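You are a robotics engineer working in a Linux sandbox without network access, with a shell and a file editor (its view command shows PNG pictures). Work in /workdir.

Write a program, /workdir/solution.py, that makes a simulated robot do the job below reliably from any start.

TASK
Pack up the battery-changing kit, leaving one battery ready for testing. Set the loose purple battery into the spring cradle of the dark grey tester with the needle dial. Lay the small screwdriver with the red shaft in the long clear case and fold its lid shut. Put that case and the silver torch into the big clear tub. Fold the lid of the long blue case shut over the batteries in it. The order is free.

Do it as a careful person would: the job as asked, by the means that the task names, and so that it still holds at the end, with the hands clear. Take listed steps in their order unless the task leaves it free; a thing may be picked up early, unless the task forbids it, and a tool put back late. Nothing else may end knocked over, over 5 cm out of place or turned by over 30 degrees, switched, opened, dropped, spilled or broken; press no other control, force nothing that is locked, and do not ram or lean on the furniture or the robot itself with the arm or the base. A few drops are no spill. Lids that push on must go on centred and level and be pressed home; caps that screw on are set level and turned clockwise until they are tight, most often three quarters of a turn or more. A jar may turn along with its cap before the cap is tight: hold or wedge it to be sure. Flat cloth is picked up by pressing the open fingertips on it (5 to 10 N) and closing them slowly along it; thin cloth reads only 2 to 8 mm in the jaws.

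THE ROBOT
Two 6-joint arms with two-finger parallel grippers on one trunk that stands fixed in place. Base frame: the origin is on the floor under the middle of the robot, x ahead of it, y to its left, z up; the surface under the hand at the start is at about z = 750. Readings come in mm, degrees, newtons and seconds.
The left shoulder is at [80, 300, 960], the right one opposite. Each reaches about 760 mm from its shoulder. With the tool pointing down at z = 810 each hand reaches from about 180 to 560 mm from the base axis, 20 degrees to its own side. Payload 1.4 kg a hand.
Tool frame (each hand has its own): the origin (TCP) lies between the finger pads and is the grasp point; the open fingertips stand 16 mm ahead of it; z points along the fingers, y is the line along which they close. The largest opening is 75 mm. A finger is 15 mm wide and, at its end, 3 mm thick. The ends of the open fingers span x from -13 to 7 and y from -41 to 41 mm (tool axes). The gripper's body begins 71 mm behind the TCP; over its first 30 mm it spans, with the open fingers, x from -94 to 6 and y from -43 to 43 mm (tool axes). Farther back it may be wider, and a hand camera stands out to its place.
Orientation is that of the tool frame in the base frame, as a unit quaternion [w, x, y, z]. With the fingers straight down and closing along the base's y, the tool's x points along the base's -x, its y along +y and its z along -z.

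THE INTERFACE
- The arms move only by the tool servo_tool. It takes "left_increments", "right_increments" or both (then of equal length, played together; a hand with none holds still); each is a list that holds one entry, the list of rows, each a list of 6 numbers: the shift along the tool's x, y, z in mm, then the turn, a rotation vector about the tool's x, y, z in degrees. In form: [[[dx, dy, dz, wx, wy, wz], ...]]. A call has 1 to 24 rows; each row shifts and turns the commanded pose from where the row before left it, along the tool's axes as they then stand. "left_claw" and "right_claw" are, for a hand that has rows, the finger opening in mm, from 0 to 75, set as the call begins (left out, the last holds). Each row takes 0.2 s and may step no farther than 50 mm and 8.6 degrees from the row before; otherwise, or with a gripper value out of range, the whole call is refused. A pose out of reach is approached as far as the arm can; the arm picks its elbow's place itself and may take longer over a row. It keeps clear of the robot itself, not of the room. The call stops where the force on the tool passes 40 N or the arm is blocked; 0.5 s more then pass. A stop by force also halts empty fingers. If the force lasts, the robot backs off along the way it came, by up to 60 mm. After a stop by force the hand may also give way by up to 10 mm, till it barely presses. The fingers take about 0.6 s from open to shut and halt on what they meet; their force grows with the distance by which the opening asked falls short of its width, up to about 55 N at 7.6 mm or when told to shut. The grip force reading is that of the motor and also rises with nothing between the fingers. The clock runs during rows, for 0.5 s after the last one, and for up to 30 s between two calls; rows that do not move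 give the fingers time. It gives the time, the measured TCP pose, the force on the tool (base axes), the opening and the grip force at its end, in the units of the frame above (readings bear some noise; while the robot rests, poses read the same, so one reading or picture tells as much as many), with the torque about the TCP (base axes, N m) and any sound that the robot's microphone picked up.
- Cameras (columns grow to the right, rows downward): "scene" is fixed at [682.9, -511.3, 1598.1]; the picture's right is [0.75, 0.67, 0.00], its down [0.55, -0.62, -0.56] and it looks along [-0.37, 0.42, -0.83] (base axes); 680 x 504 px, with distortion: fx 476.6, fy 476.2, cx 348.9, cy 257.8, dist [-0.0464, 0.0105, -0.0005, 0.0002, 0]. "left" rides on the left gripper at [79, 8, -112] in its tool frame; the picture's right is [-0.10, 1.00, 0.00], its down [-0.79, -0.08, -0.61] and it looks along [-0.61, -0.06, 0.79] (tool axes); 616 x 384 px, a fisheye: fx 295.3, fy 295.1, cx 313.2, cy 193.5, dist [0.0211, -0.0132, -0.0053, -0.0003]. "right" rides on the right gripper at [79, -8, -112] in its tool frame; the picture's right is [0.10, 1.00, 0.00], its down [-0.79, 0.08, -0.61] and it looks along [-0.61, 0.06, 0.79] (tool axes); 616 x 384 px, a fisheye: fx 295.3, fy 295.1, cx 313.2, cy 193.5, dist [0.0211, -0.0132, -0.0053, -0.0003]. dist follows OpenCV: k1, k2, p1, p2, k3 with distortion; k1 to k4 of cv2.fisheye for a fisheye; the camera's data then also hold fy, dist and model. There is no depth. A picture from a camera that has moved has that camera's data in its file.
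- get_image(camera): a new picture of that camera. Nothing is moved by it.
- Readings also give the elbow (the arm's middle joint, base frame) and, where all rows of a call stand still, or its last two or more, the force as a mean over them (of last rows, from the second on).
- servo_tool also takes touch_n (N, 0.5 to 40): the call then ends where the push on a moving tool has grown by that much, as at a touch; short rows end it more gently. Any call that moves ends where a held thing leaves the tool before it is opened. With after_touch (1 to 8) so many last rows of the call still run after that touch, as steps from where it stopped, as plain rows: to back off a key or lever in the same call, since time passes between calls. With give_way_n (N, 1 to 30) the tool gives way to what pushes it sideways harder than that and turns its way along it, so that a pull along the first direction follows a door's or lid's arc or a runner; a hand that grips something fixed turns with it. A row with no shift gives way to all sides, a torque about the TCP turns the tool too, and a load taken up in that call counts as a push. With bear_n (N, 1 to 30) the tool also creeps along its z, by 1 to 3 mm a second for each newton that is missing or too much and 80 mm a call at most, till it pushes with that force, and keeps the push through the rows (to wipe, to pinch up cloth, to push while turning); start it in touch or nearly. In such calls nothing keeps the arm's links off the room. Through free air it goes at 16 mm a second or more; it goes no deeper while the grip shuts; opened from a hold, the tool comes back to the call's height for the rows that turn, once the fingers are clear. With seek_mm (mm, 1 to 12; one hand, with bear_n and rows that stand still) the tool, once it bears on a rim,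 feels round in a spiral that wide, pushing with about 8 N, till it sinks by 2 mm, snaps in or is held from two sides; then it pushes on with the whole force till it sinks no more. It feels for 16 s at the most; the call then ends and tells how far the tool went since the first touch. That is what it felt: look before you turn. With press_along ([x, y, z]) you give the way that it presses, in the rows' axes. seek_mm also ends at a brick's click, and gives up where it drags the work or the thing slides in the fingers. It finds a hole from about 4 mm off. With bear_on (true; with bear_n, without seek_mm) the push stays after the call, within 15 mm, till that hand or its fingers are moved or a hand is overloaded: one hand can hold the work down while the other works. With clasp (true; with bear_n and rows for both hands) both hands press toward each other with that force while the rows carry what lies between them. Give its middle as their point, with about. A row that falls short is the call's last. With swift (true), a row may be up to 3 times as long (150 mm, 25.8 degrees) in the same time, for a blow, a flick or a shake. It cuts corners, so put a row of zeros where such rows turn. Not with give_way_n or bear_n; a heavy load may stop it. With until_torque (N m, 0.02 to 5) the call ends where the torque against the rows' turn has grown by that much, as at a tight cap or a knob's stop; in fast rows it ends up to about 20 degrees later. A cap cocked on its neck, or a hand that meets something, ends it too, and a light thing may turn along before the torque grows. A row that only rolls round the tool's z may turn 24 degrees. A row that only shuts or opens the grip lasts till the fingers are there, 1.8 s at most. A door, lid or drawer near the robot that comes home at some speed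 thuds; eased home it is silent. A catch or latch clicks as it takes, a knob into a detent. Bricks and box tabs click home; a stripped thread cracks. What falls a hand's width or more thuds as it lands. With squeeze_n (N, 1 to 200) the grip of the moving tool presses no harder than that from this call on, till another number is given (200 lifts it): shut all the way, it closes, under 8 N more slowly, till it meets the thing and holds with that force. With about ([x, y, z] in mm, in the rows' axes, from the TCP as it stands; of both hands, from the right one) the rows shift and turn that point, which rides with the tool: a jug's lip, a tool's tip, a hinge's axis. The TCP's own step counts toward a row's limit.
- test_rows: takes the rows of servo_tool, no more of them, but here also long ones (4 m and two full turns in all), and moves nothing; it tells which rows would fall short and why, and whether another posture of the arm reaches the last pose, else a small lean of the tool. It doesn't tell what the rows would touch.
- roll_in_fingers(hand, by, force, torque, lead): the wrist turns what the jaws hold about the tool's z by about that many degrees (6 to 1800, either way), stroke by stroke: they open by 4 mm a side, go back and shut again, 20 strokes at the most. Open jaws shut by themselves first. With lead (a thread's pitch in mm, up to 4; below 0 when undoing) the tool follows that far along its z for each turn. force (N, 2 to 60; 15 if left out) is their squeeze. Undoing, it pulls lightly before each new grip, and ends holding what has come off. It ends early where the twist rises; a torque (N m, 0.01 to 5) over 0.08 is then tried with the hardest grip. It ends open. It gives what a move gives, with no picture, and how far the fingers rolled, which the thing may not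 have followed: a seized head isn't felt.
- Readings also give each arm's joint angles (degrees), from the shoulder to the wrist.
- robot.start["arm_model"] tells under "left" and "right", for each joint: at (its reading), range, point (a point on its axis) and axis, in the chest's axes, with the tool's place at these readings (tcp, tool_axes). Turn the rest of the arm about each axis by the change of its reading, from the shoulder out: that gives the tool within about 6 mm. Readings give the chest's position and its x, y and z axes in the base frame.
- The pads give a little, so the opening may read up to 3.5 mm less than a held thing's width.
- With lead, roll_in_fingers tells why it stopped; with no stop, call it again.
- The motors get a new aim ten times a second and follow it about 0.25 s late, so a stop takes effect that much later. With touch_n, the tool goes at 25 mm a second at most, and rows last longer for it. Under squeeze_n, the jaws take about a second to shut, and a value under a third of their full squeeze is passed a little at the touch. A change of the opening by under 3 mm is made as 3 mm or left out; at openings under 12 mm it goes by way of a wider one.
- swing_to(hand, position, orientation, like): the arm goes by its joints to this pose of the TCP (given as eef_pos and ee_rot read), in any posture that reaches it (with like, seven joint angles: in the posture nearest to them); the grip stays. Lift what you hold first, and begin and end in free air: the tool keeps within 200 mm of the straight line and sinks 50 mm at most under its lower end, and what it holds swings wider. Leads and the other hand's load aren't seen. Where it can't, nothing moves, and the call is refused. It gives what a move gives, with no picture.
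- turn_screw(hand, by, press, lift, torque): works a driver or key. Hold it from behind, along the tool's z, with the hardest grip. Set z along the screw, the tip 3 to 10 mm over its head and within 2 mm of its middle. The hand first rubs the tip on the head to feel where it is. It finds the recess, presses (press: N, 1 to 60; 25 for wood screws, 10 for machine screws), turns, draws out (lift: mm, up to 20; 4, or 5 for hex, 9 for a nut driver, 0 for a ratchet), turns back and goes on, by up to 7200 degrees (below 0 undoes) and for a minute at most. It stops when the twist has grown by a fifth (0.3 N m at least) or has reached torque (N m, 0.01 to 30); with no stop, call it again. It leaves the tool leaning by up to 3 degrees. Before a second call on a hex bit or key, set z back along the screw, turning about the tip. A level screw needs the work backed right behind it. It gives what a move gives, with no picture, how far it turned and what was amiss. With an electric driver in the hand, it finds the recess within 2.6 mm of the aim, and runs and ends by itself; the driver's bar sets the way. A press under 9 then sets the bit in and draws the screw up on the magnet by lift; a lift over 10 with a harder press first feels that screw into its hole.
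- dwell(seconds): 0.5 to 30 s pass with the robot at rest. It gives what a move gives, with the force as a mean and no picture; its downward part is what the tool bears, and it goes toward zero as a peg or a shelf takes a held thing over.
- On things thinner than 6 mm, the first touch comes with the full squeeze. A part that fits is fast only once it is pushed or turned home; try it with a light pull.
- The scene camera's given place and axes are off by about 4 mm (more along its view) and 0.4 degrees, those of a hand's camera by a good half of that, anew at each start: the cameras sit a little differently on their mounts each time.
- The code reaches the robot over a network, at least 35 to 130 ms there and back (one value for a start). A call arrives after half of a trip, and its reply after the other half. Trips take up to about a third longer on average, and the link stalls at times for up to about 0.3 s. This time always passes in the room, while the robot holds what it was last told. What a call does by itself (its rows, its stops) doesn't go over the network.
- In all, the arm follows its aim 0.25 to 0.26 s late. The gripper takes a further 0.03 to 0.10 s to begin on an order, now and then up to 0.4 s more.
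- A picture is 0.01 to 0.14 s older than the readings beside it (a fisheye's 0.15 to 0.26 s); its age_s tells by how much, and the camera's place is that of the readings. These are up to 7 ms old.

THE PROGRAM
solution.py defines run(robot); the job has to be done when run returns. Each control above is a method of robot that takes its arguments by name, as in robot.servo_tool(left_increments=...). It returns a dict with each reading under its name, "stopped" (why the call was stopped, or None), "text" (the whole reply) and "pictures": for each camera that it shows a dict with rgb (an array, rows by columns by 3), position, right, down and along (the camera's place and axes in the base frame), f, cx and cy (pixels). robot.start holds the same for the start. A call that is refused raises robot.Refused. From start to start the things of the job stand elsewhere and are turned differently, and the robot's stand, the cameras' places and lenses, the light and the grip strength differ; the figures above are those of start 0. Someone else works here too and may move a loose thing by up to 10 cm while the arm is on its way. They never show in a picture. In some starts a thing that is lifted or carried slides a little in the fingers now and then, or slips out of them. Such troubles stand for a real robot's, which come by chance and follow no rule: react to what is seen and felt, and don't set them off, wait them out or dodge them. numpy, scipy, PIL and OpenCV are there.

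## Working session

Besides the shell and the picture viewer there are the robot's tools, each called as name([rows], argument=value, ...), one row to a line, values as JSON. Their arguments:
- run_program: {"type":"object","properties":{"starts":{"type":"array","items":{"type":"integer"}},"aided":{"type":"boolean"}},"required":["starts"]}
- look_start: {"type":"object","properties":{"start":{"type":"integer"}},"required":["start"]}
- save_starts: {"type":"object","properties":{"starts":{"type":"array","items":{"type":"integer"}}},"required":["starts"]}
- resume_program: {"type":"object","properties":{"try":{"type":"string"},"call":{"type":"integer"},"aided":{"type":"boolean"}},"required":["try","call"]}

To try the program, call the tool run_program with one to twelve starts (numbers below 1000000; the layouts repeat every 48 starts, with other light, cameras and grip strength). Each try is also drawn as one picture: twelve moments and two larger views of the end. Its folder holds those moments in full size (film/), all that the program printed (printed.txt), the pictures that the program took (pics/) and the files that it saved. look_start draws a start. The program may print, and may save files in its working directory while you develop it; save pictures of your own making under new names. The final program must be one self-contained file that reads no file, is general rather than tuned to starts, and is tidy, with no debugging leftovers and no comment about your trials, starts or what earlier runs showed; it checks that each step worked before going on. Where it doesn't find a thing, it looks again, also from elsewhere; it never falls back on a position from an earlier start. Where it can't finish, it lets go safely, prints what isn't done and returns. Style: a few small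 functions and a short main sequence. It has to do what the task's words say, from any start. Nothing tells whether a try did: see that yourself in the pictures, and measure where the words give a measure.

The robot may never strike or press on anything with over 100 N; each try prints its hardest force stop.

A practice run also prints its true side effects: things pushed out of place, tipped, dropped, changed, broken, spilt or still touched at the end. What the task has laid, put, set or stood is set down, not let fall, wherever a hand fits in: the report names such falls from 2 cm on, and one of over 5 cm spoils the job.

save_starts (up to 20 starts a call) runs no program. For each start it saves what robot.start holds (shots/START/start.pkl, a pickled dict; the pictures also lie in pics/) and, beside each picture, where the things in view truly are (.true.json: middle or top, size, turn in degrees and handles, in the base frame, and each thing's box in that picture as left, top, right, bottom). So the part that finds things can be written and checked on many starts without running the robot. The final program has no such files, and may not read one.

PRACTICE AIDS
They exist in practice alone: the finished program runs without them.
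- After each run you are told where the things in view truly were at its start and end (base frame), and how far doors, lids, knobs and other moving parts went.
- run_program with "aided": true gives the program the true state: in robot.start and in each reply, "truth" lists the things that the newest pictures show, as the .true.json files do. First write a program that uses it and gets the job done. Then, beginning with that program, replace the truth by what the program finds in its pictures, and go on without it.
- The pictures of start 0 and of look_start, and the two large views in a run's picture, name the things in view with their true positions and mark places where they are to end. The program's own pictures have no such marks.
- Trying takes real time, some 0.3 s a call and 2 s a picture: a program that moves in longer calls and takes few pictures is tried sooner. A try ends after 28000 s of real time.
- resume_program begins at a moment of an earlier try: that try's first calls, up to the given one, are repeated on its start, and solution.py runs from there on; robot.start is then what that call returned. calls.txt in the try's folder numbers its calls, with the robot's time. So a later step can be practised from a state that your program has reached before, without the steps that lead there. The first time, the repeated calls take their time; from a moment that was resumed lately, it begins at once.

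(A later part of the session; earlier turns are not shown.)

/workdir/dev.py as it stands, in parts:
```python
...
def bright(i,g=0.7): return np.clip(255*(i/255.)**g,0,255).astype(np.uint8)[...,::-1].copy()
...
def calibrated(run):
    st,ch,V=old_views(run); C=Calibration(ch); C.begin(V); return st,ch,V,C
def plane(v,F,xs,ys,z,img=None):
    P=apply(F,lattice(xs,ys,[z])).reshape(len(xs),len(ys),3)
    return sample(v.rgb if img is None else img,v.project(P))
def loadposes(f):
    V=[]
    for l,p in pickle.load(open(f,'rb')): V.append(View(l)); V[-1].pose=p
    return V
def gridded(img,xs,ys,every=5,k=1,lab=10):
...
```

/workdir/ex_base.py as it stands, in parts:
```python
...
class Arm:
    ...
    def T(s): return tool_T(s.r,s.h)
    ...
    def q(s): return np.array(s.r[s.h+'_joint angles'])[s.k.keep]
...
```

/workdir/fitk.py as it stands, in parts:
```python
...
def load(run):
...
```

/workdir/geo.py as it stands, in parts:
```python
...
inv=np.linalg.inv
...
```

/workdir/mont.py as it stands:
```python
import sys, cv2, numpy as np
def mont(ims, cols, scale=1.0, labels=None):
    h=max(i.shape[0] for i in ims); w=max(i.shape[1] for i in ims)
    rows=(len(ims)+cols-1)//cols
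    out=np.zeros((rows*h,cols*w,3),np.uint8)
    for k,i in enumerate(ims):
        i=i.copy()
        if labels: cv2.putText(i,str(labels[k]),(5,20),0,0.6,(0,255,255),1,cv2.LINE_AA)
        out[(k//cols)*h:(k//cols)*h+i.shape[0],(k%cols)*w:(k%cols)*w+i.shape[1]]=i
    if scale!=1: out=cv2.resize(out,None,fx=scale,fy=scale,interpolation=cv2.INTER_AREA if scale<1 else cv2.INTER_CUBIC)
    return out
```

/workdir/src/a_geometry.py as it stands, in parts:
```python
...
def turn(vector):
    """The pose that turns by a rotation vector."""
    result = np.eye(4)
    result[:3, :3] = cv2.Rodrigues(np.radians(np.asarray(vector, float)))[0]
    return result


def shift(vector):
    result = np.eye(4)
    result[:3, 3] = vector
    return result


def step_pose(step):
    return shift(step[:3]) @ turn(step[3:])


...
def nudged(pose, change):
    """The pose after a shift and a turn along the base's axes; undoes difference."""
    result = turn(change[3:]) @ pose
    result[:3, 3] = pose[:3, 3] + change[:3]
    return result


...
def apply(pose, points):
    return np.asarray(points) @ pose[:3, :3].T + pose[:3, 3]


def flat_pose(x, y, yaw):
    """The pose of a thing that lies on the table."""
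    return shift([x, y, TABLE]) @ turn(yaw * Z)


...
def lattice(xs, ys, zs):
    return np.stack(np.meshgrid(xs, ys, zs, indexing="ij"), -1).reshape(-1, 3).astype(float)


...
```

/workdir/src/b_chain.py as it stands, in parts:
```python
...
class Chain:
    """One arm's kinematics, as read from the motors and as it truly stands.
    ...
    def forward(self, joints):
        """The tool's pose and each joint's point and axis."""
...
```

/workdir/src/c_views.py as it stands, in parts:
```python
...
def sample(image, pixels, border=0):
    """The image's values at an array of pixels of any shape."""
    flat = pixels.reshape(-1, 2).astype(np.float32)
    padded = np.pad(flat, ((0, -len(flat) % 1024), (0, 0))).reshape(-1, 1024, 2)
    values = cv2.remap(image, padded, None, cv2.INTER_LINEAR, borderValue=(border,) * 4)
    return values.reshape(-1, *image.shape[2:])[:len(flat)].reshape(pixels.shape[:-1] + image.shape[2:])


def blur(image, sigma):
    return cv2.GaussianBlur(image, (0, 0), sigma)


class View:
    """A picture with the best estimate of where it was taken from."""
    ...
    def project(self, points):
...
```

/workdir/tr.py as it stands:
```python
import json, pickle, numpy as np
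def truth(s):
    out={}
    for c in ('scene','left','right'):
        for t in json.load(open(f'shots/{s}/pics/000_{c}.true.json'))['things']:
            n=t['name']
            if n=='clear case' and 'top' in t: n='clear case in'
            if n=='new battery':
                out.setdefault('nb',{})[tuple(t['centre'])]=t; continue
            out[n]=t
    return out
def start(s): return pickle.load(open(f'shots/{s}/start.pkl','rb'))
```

View /workdir/v/a1.png

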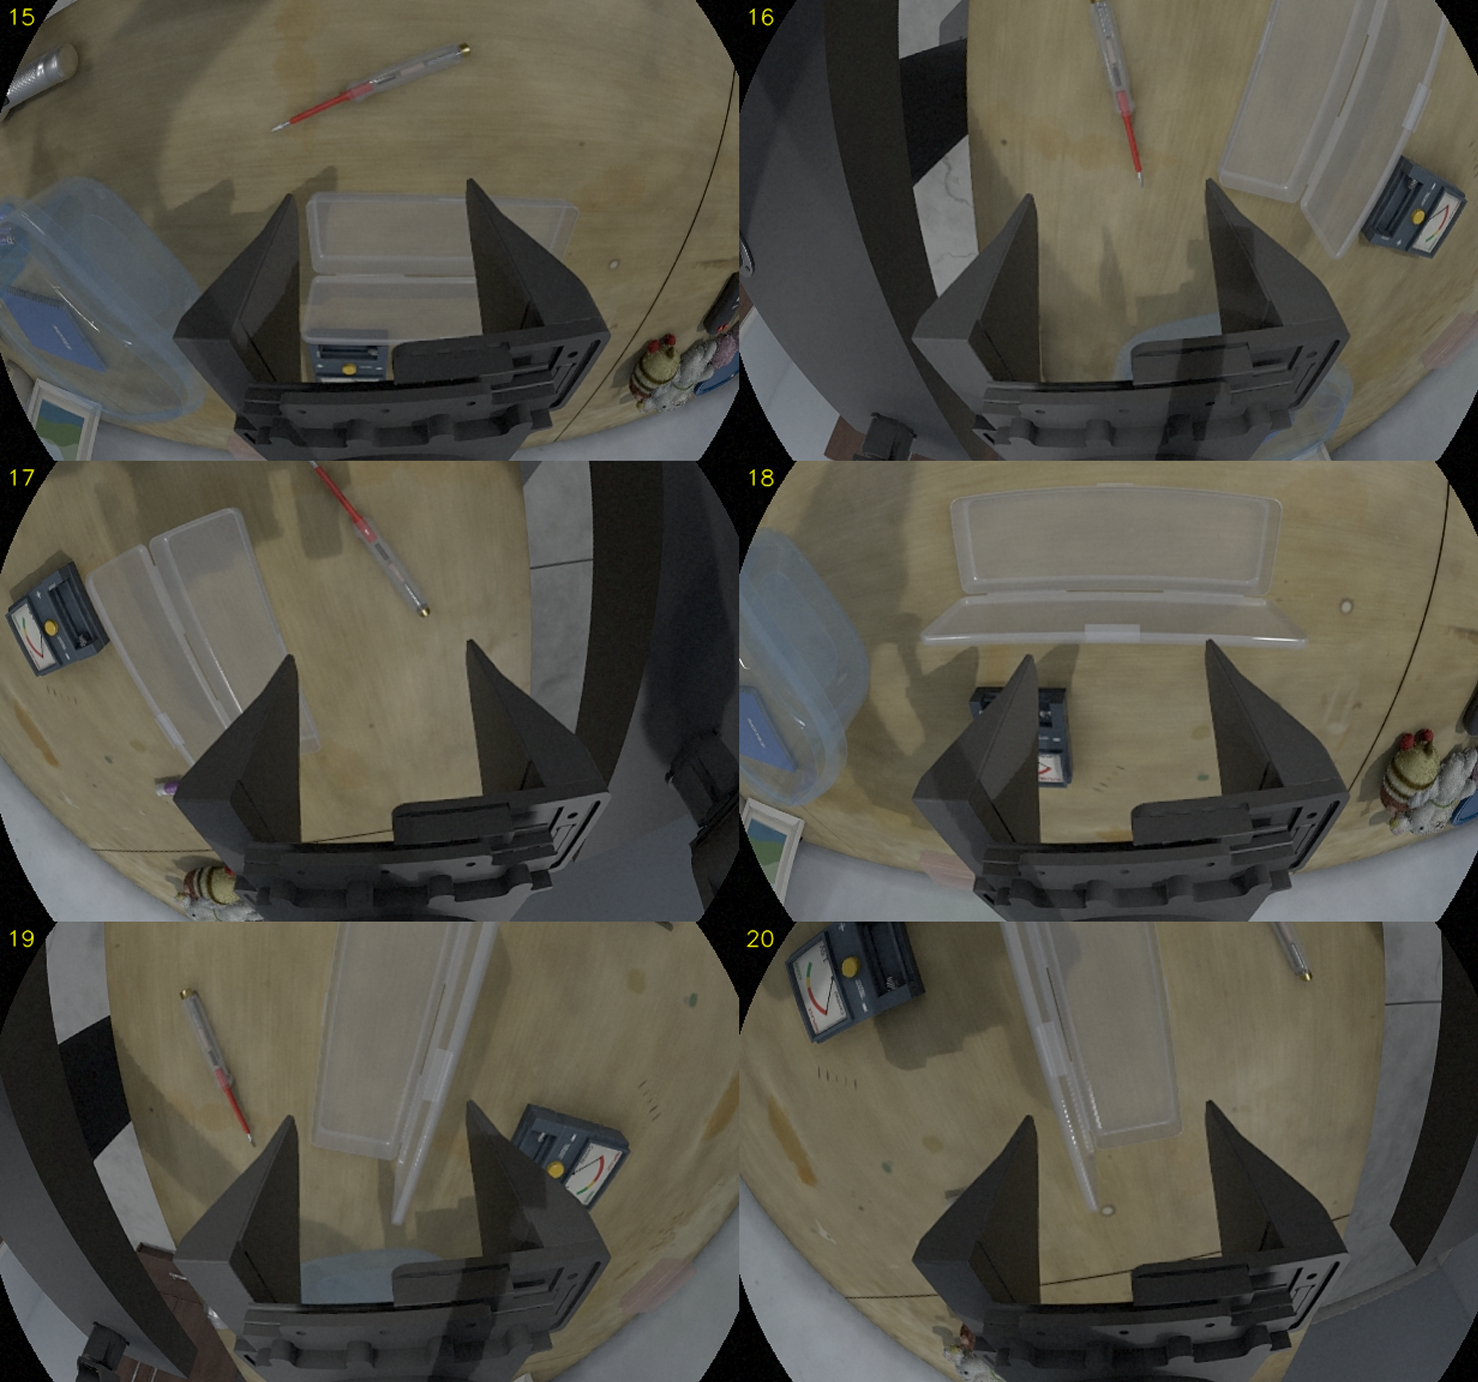

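View /workdir/v/a2.png

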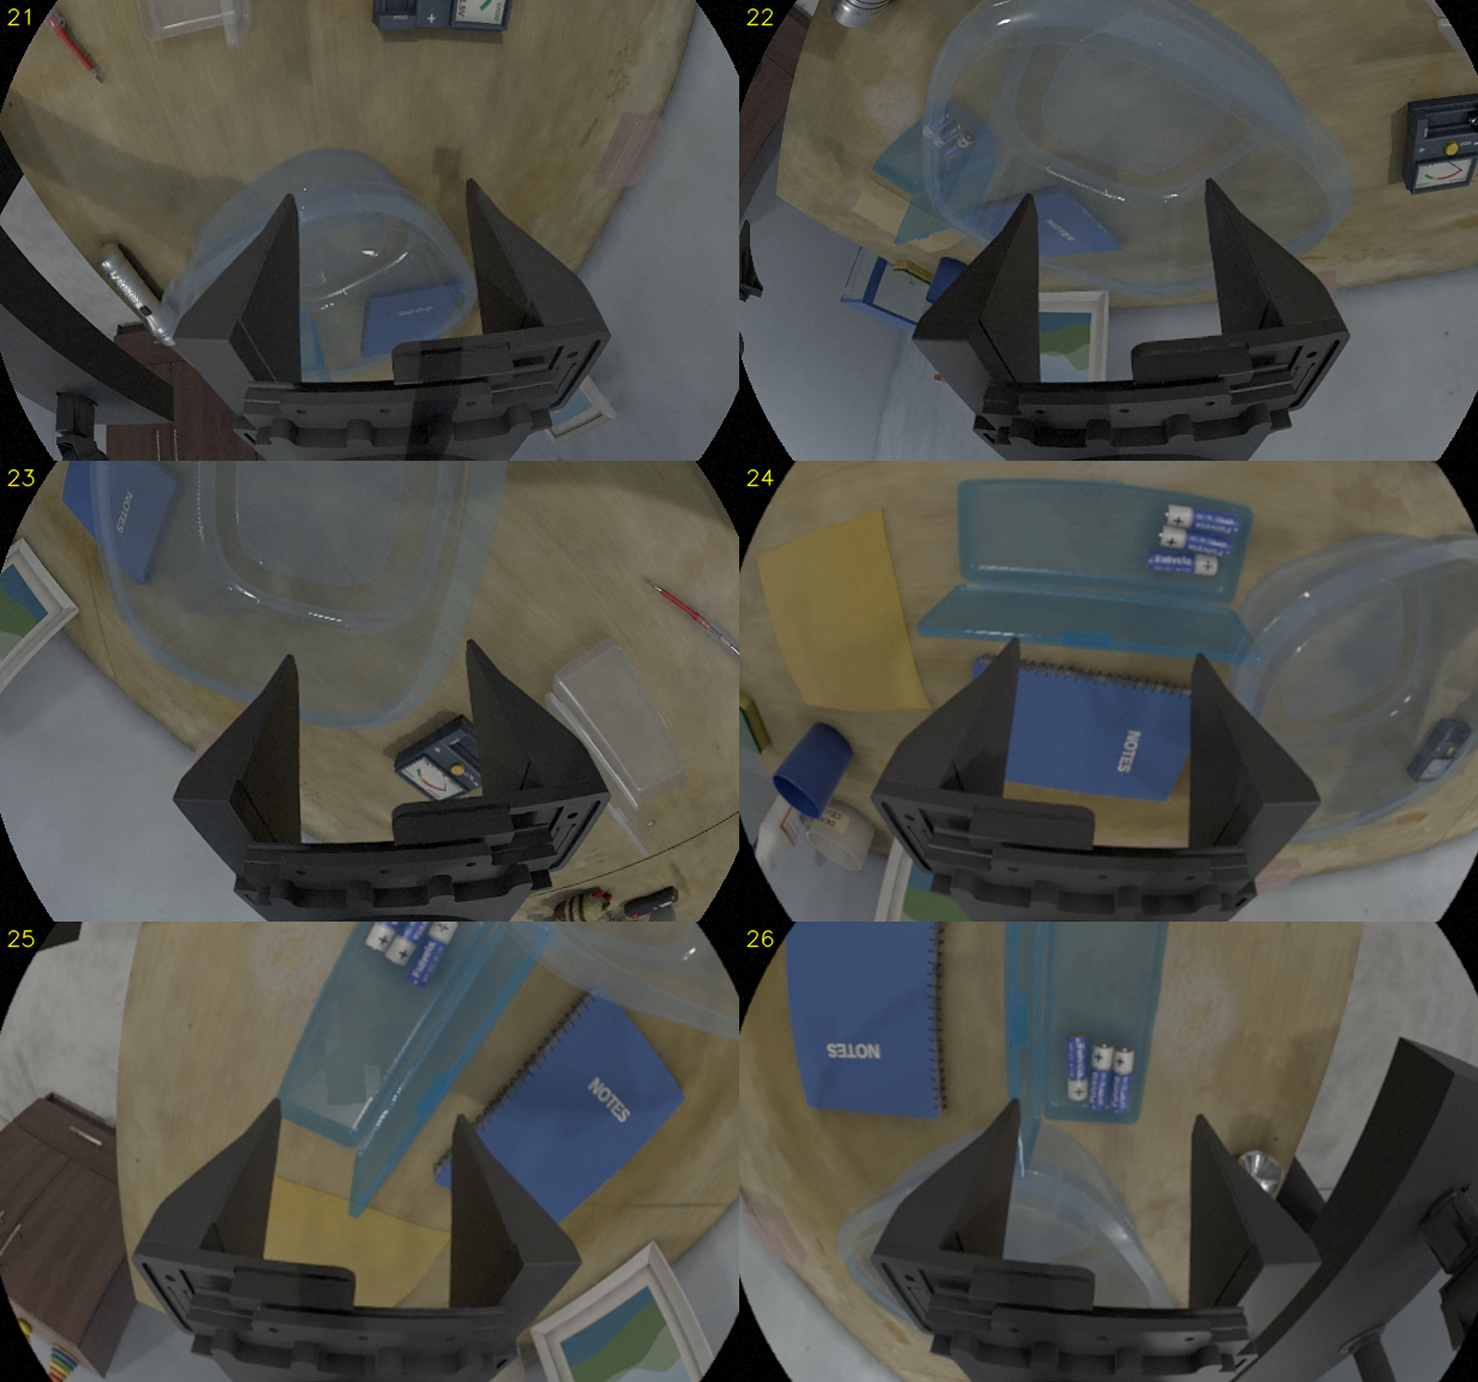

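View /workdir/v/a3.png

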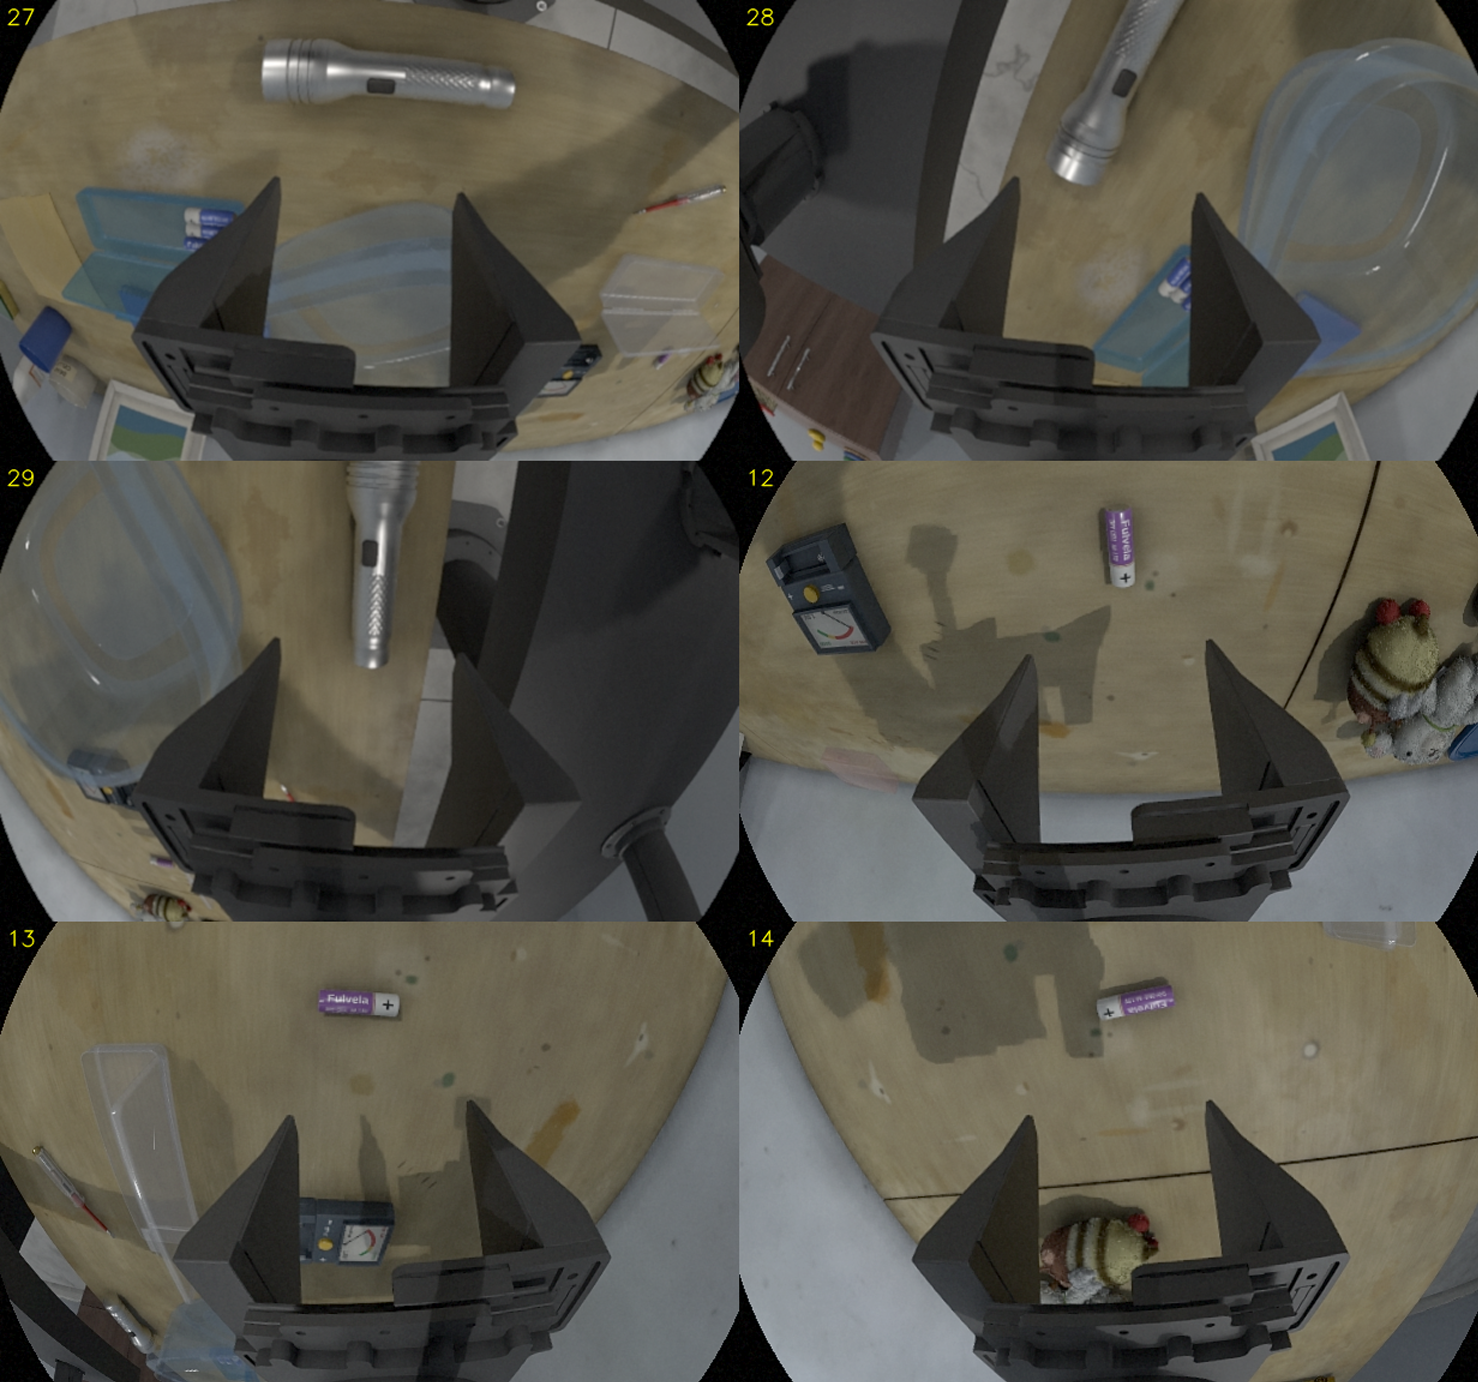

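```bash
cd /workdir; cat > t8.py <<'E'
from dev import *
g=pickle.load(open('runs/007_start20/glog.pkl','rb'))
ims=[]
for r,p,r2 in g:
    v=View(p); T=shift(r['left_eef_pos']); q=r['left_ee_rot']; T[:3,:3]=Rotation.from_quat([*q[1:],q[0]]).as_matrix()
    c=v.project(apply(T,[-10,0,-80])); print(c,norm(v.pose[:3,3]-T[:3,3]), apply(inv(T),v.pose[:3,3]))
    x0,y0=int(c[0]-100),int(c[1]-100)
    im=cv2.copyMakeBorder(bright(v.rgb,0.5),100,100,100,100,0)[y0+100:y0+300,x0+100:x0+300]
    ims.append(cv2.resize(im,None,fx=2.6,fy=2.6,interpolation=cv2.INTER_CUBIC)[::-1,::-1])
ims.append(cv2.resize(bright(g[4][2]['pictures']['left']['rgb'].astype(float),0.5)[100:384,170:454],(520,520)))
cv2.imwrite('v/a1.png',mont(ims,3))
st=start(0); m=st['arm_model']['left']; k=Chain(st,'left'); T,P,A=k.forward(k.home); print(apply(inv(T),P)); print(A@T[:3,:3]); print(k.limits,k.home)
E
python t8.py
```

```text
[293.21 236.24] 456.82276650797513 [  -9.78 -417.12 -186.02]
[299.56 238.15] 455.6741818448792 [ 406.88  -84.68 -186.87]
[302.36 235.97] 456.67761057446205 [-417.78    8.84 -184.22]
[302.35 235.94] 456.5838148686395 [-417.91   10.18 -183.61]
[294.73 237.14] 454.99398897128304 [ -18.25 -415.71 -184.04]
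[[ 337.86   -0.44  -34.41]
 [ 317.67   -0.67  -75.22]
 [ 198.22   -1.89 -310.68]
 [ -43.97   -0.59 -240.31]
 [ -83.54    0.09 -166.23]
 [ -43.98   -0.06 -131.01]]
[[ 0.    0.01  1.  ]
 [ 0.    1.   -0.01]
 [ 0.    1.   -0.01]
 [ 0.    1.   -0.01]
 [-1.    0.   -0.  ]
 [-0.    0.   -1.  ]]
[[-148.  173.]
 [ -88.  118.]
 [   2.  175.]
 [ -88.   88.]
 [   2.  178.]
 [-118.  118.]] [ 0.22 26.65 93.06 60.04 89.62 -0.19]
```

View /workdir/v/a1.png

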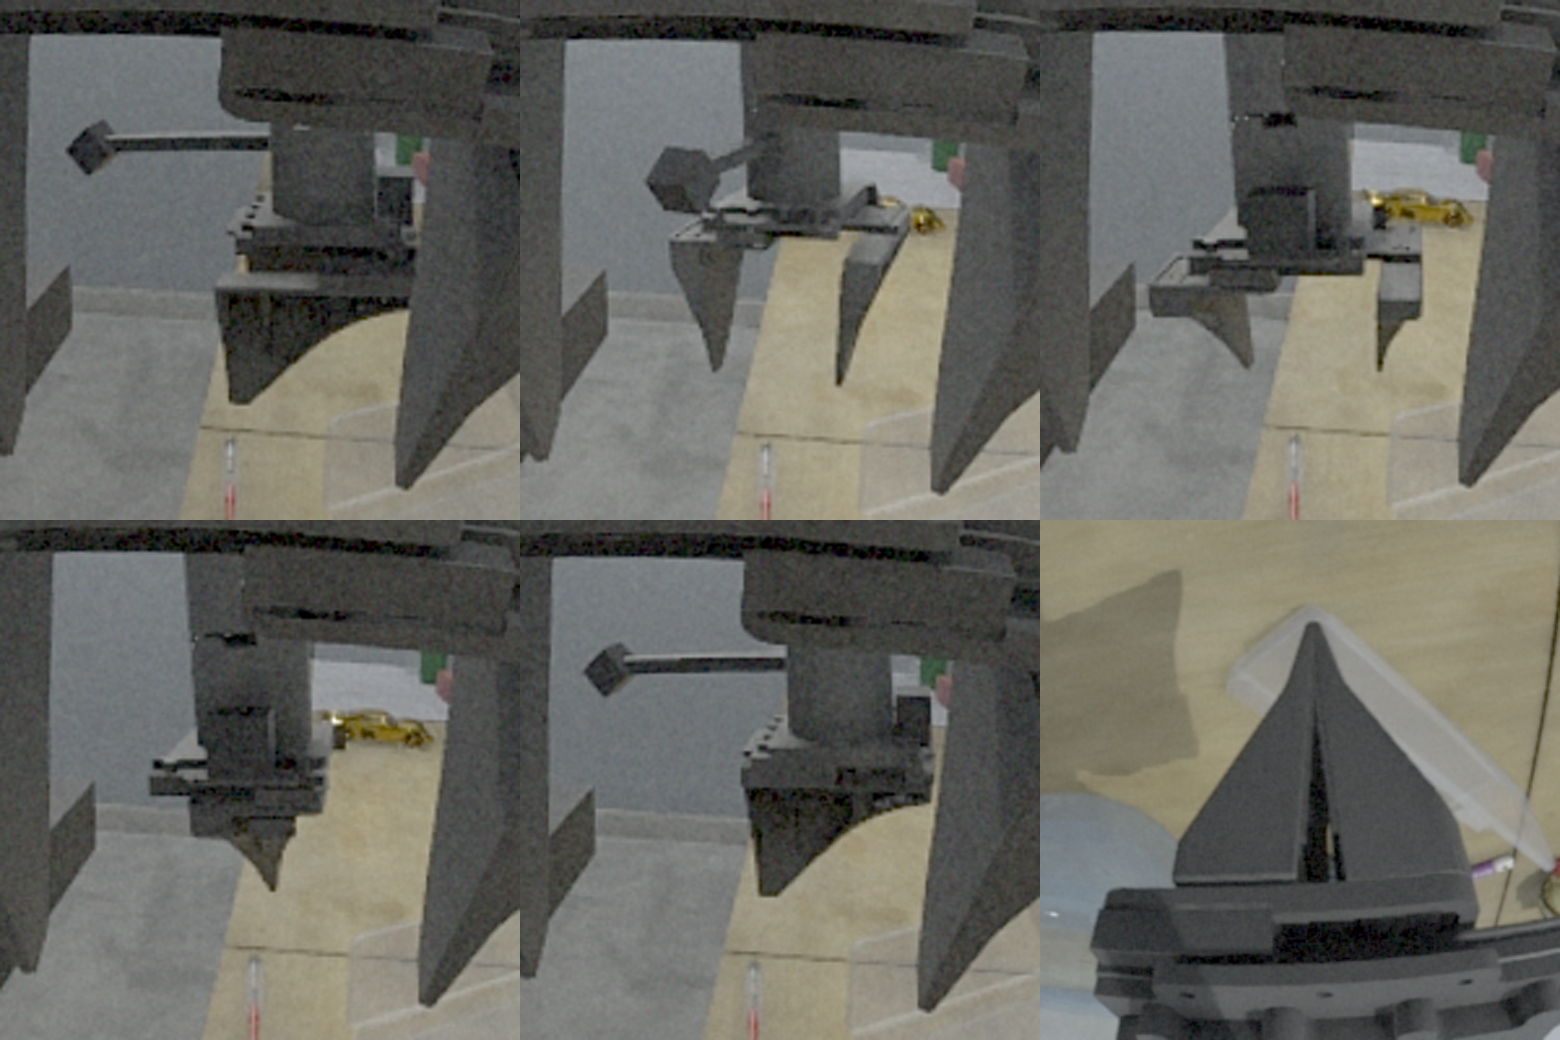

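```bash
cd /workdir; cat > t8.py <<'E'
from dev import *
g=pickle.load(open('runs/007_start20/glog.pkl','rb'))
# hand-picked marks in the montage: (tool point, px)
M={0:[([0,-39,16],(239,403)),([82,8,-116],(93,148))],1:[([0,-39,16],(717-520,372)),([0,39,16],(840-520,385)),([82,8,-116],(683-520,180))],
   2:[([0,39,16],(1250-1040,367)),([0,-39,16],(1381-1040,372))],3:[([0,0,16],(274,890-520))],4:[([0,0,16],(770-520,895-520)),([82,8,-116],(610-520,670-520))]}
VV=[];TT=[];obs=[]
for i,(r,p,r2) in enumerate(g):
    v=View(p); T=shift(r['left_eef_pos']); q=r['left_ee_rot']; T[:3,:3]=Rotation.from_quat([*q[1:],q[0]]).as_matrix()
    c=v.project(apply(T,[-10,0,-80])); x0,y0=int(c[0]-100),int(c[1]-100); VV.append(v);TT.append(T)
    for P,(a,b) in M[i]: obs.append((i,P,np.array([x0+(519-a+0.5)/2.6-0.5,y0+(519-b+0.5)/2.6-0.5])))
def pose(i,e): return step_pose([*e[:3],0,0,0])@nudged(TT[i],[0,0,0,*e[3:6]])@shift([-44,0,0])@turn([0,0,e[6]])@shift([44,0,0])
f=lambda e:np.r_[np.concatenate([VV[i].project(apply(pose(i,e),P))-u for i,P,u in obs]),e/np.array([20,20,20,3,3,3,3])]
e=least_squares(f,np.zeros(7)).x; print(e,f(e))
ims=[]
zs=np.arange(-170,25,0.3)
for i,ax,off in ((4,'x',-5),(0,'x',-50),(1,'y',5),(2,'y',-20),(3,'y',-20)):
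    us=np.arange(-110,110,0.3)
    P=lattice(us,[off],zs).reshape(len(us),len(zs),3) if ax=='x' else lattice([off],us,zs).reshape(len(us),len(zs),3)
    im=bright(sample(VV[i].rgb,VV[i].project(apply(pose(i,e),P))),0.5).transpose(1,0,2)
    ims.append(gridded(im,np.round(zs*1)[:]*1.0+0.5*(np.abs(zs-np.round(zs))>0.151),np.round(us)+0.5*(np.abs(us-np.round(us))>0.151),10,1,20))
cv2.imwrite('v/a1.png',mont(ims[:4],2))
E
python t8.py
```

```text
[  -5.95   -3.52   14.86   84.32    4.55 -157.71   15.2 ] [ -5.18  19.82  -9.49  -3.22 -14.25 -12.7    4.32  16.95   9.97   7.01  -2.23 -22.07  19.13   8.93   8.49  -7.16   2.94  -6.66 -10.67  -2.38  -0.3   -0.18   0.74  28.11   1.52 -52.57   5.07]
```

```bash
cd /workdir; sed -i 's/1:\[(\[0,-39,16\],(717-520,372)),(\[0,39,16\]/1:[([0,39,16],(717-520,372)),([0,-39,16]/; s/2:\[(\[0,39,16\],(1250-1040,367)),(\[0,-39,16\]/2:[([0,-39,16],(1250-1040,367)),([0,39,16]/' t8.py; python t8.py
```

```text
[ 8.03 -9.5  28.65  2.54 -6.25 -1.9   4.14] [-0.2   0.02 -0.24 -0.28  0.95 -0.49 -0.91 -0.44  0.05 -0.12  1.03 -0.68 -0.03  0.79  0.11  0.17  0.25  0.82 -0.9   0.1   0.4  -0.47  1.43  0.85 -2.08 -0.63  1.38]
```

View /workdir/v/a1.png

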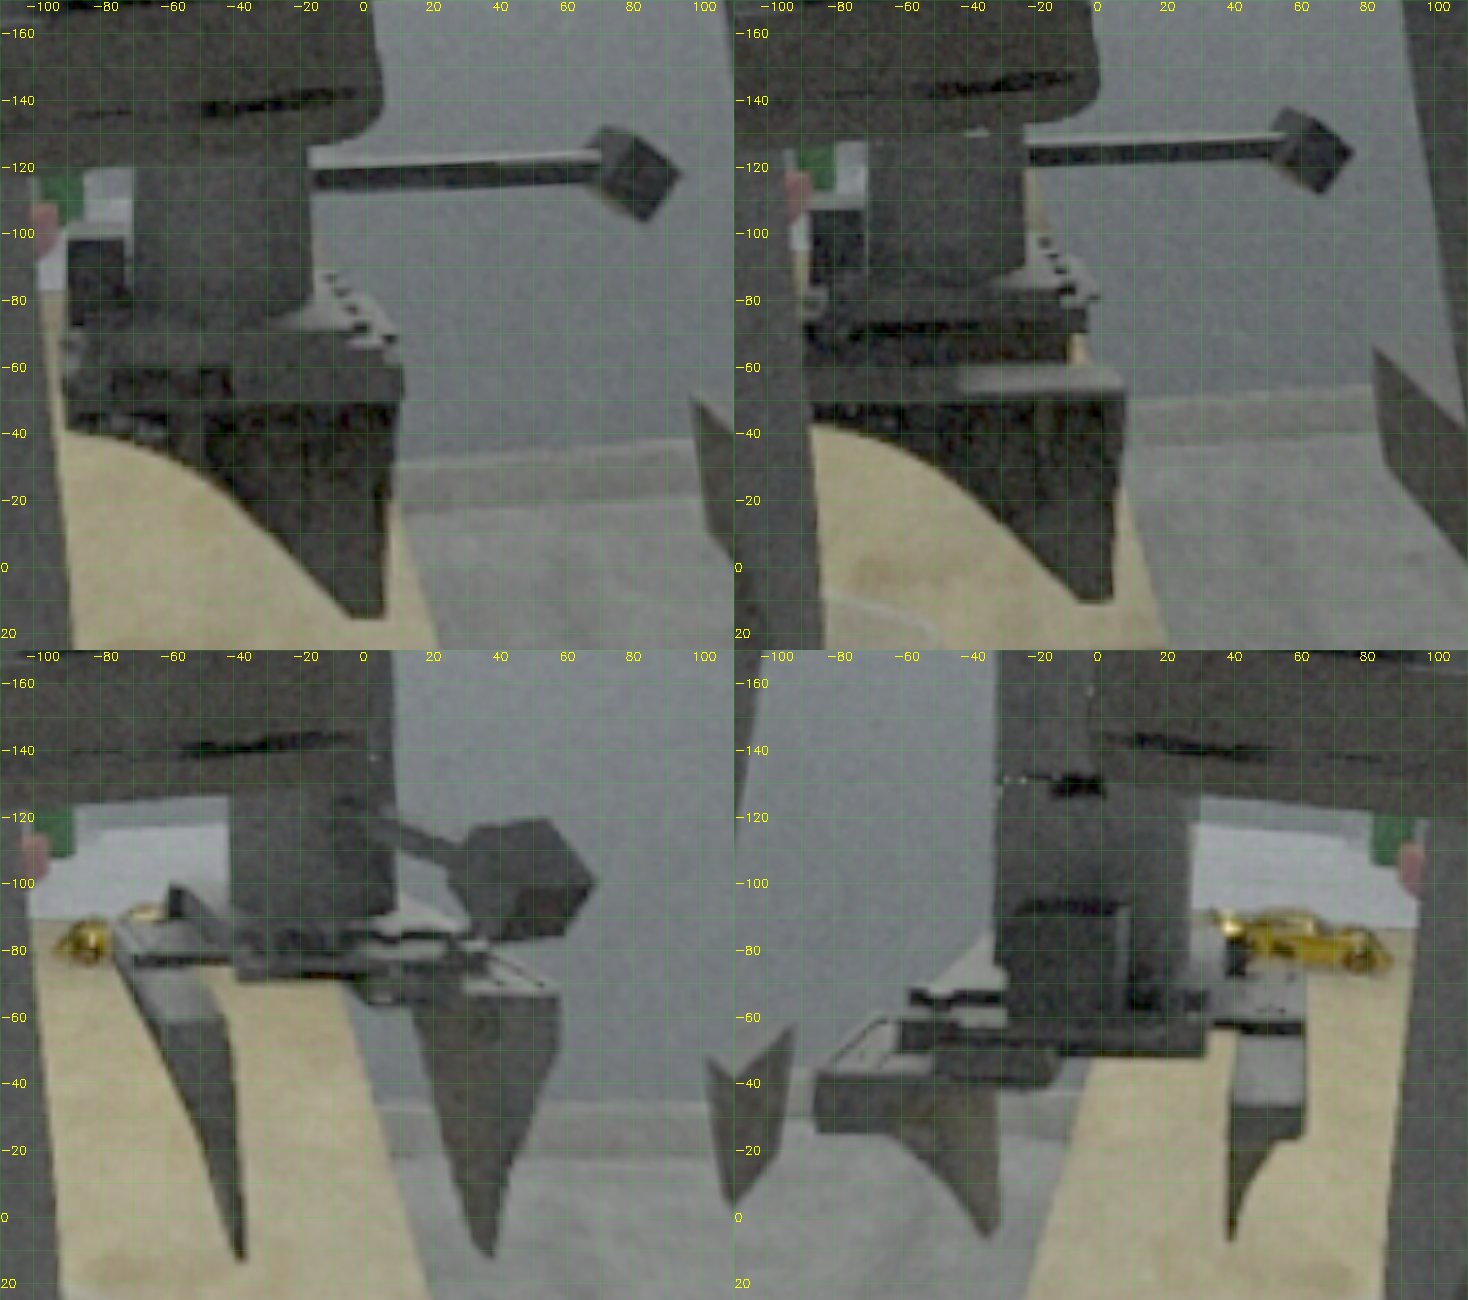

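```bash
cd /workdir
cat > t9.py <<'E'
from dev import *
SEC=np.array([(16,-5,5,3),(0,-21,6,5.5),(-20,-41,7,11),(-34,-60,8,16),(-43,-92,9,22),(-60,-92,10,22)])
def tips(views,mount):
    v=views[0]; keep=v.pose; v.pose=mount
    img=np.max([w.rgb[...,0]/np.median(w.rgb[40:140,200:420,0]) for w in views],0)
    out=[]
    for s in (-1,1):
        c=v.project(np.array([5,39*s,16.]))
        P=lattice(np.arange(-22,22,.25),np.arange(-22,30,.25),[0])[:,:2].reshape(176,-1,2)+c
        m=(sample(img,P)<0.72).astype(np.uint8); n,l,st,_=cv2.connectedComponentsWithStats(m)
        if n<2: out.append([np.nan]*2); continue
        p=P[l==1+st[1:,4].argmax()]; p=p[p[:,1]<p[:,1].min()+5]; out.append(p.mean(0))
    v.pose=keep
    return np.array(out)
if __name__=='__main__':
  for h in ('left','right'):
    R=[]
    for s in range(60):
        st=start(s); k=Chain(st,h); v=View(st['pictures'][h]); t=tips([v],k.mount)
        if np.isnan(t).any(): continue
        v.pose=k.mount
        r=least_squares(lambda e:(v.project(np.array([[5,-39,16.],[5,39,16]])+e)-t).ravel(),np.zeros(3)); R.append([*r.x,*r.fun])
    R=np.array(R); ok=abs(R[:,3:]).max(1)<1.6; print(h,ok.sum(),np.median(R[ok],0),R[ok].mean(0),R[ok].std(0), k.mount[:3,3])
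  ims=[]
  for run in ('runs/005_start0','runs/005_start7','runs/005_start12'):
    st,ch,V,C=calibrated(run)
    for k in ch:
        W=[v for v in V if v.chain is k]; res=[]
        for sub in (W[:5],W[5:10],W[10:15]):
            t=tips(sub,k.mount); v=W[0]; keep=v.pose; v.pose=k.mount@step_pose(k.errors[6:12])
            r=least_squares(lambda e:(v.project(np.array([[5,-39,16.],[5,39,16]])+e)-t).ravel(),np.zeros(3)); res.append(r.x); v.pose=keep
        print(run,k.errors[6:12],*res,r.fun)
        v.pose=shift(-r.x)@k.mount@step_pose(k.errors[6:12]); im=cv2.resize(bright(v.rgb,0.5),None,fx=2,fy=2)
        for s in (-1,1):
            for a,b in zip(SEC,SEC[1:]):
                P=np.array([[x,s*(37.5+y),c[0]] for c in (a,b) for x in c[1:3] for y in (0,c[3])])
                cv2.polylines(im,[cv2.convexHull((v.project(P)*2+0.5).astype(np.int32))],True,(0,255,0))
        P=lattice([-92,10],np.linspace(-45,45,9),[-52,-75]); cv2.polylines(im,[cv2.convexHull((v.project(P)*2+0.5).astype(np.int32))],True,(0,255,255))
        ims.append(im[250:,200:1060])
  cv2.imwrite('v/a1.png',mont(ims[:4],2,0.9))
E
python t9.py
```

```text
left 32 [ 0.36  0.31 -2.82  0.    0.02 -0.   -0.02] [-0.11  0.47 -1.22  0.    0.01 -0.   -0.01] [4.18 1.91 6.81 0.05 0.54 0.03 0.53] [  79.82    7.89 -113.47]
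right 14 [ 4.17 -0.95  3.34 -0.    0.02  0.   -0.02] [ 3.41 -1.05  2.55 -0.01  0.07  0.01 -0.07] [4.74 1.51 5.4  0.03 0.57 0.06 0.58] [  80.22   -8.34 -111.38]
runs/005_start0 [-0.18  1.79  2.46 -0.3   0.12  0.2 ] [ 0.75  0.17 -5.88] [ 0.66  0.13 -5.91] [ 0.75  0.16 -5.87] [ 0.02  0.2  -0.01 -0.2 ]
runs/005_start0 [-0.98 -2.35 -0.24  0.06 -0.02 -0.02] [-0.59  0.21 -3.14] [-0.22  0.18 -3.39] [-0.44  0.25 -3.37] [-0.03  0.51  0.05 -0.53]
runs/005_start7 [ 0.01 -2.41  0.3  -0.02 -0.05 -0.12] [ 0.81  0.38 -3.39] [ 0.84  0.38 -3.46] [ 0.82  0.4  -3.44] [-0.01 -0.12  0.01  0.12]
runs/005_start7 [ 2.47  2.07 -1.44 -0.27  0.28  0.18] [ 1.15  0.33 -4.02] [ 1.12  0.32 -3.99] [ 1.09  0.31 -4.7 ] [-0.02  0.32  0.03 -0.33]
runs/005_start12 [ 0.14  0.17 -4.18 -0.18  0.25  0.19] [ 1.56  0.84 -5.45] [ 1.42  0.88 -5.43] [ 1.49  0.85 -5.79] [ 0.04  0.38 -0.03 -0.37]
runs/005_start12 [ 1.34 -0.67 -1.35 -0.09 -0.01  0.04] [-0.47 -0.57 -5.02] [ 0.1  -0.63 -5.7 ] [ 0.31 -0.48 -5.56] [-0.    0.02  0.   -0.02]
```

View /workdir/v/a1.png

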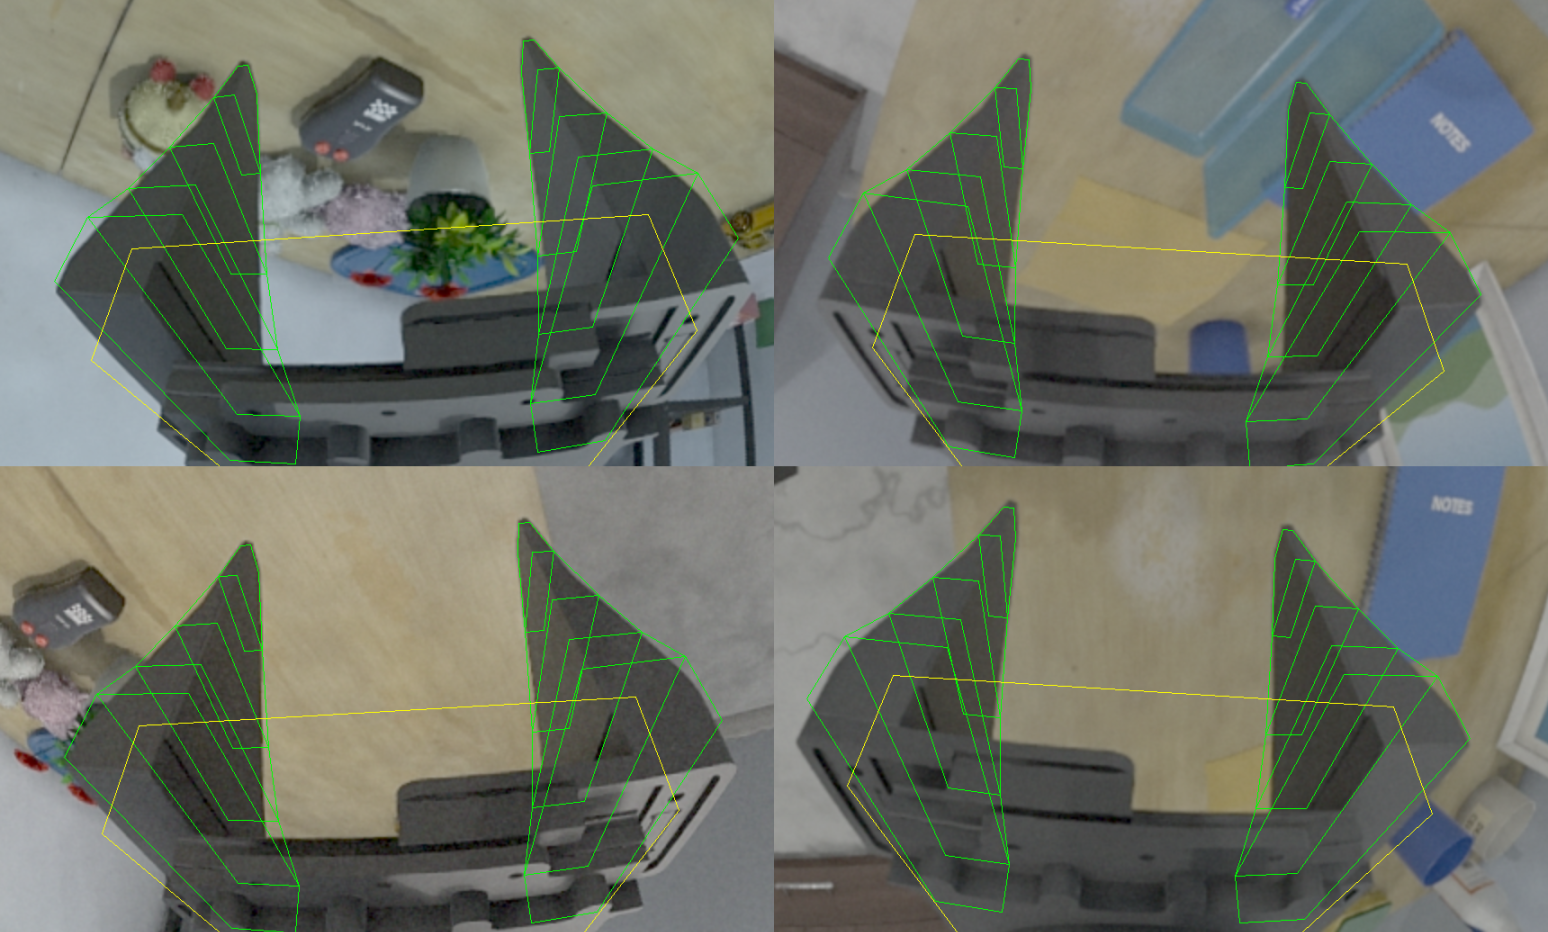

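```bash
cd /workdir; cat > t10.py <<'E'
from dev import *
import os
for s in (0,7,12):
    f=f'p005_{s}.pkl'
    if not os.path.exists(f):
        st,ch,V,C=calibrated(f'runs/005_start{s}'); pickle.dump([(v.lens,v.pose) for v in V],open(f,'wb'))
def handmask(v):
    m=np.ones(v.red.shape,np.float32)
    if v.lens.get('model')=='fisheye':
        cv2.fillPoly(m,[np.array([[240,140],[130,280],[150,384],[480,384],[520,270],[390,140],[375,280],[265,280]])],0); m[blur(v.rgb.max(2),3)<14]=0
    return m
ims=[]
for s in (0,7):
    V=loadposes(f'p005_{s}.pkl'); t=truth(s)['clear plastic tub']; F=flat_pose(*t['centre'][:2],t['yaw']); print(t)
    xs=np.arange(-160,160.1,0.625)
    for z in (5,60,114):
        acc=0;w=0
        for v in V:
            c=v.pose[:3,3]-F[:3,3]
            if norm(c[:2])>1.2*c[2]: continue
            m=plane(v,F,xs,xs,z,handmask(v)); b=plane(v,F,xs,xs,z,v.blue); acc=acc+m*np.clip(b,0,0.9); w=w+m
        a=acc/(w+1e-3); a=0.4*a+2*(a-blur(a,12))+0.3
        ims.append(gridded(cv2.cvtColor(np.clip(a*255,0,255).astype(np.uint8),cv2.COLOR_GRAY2BGR),xs,xs,20,1,40))
cv2.imwrite('v/a1.png',mont(ims,3))
E
python t10.py
```

```text
{'name': 'clear plastic tub', 'centre': [480.0, -194.0, 808.0], 'size': [269.0, 279.0, 116.0], 'yaw': -90.0, 'tilt': 0, 'foot_top_z': [750.0, 866.0], 'box': [265, 64, 582, 349]}
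{'name': 'clear plastic tub', 'centre': [514.0, -20.0, 808.0], 'size': [269.0, 279.0, 116.0], 'yaw': -177.0, 'tilt': 0, 'foot_top_z': [750.0, 866.0], 'box': [431, 129, 639, 352]}
```

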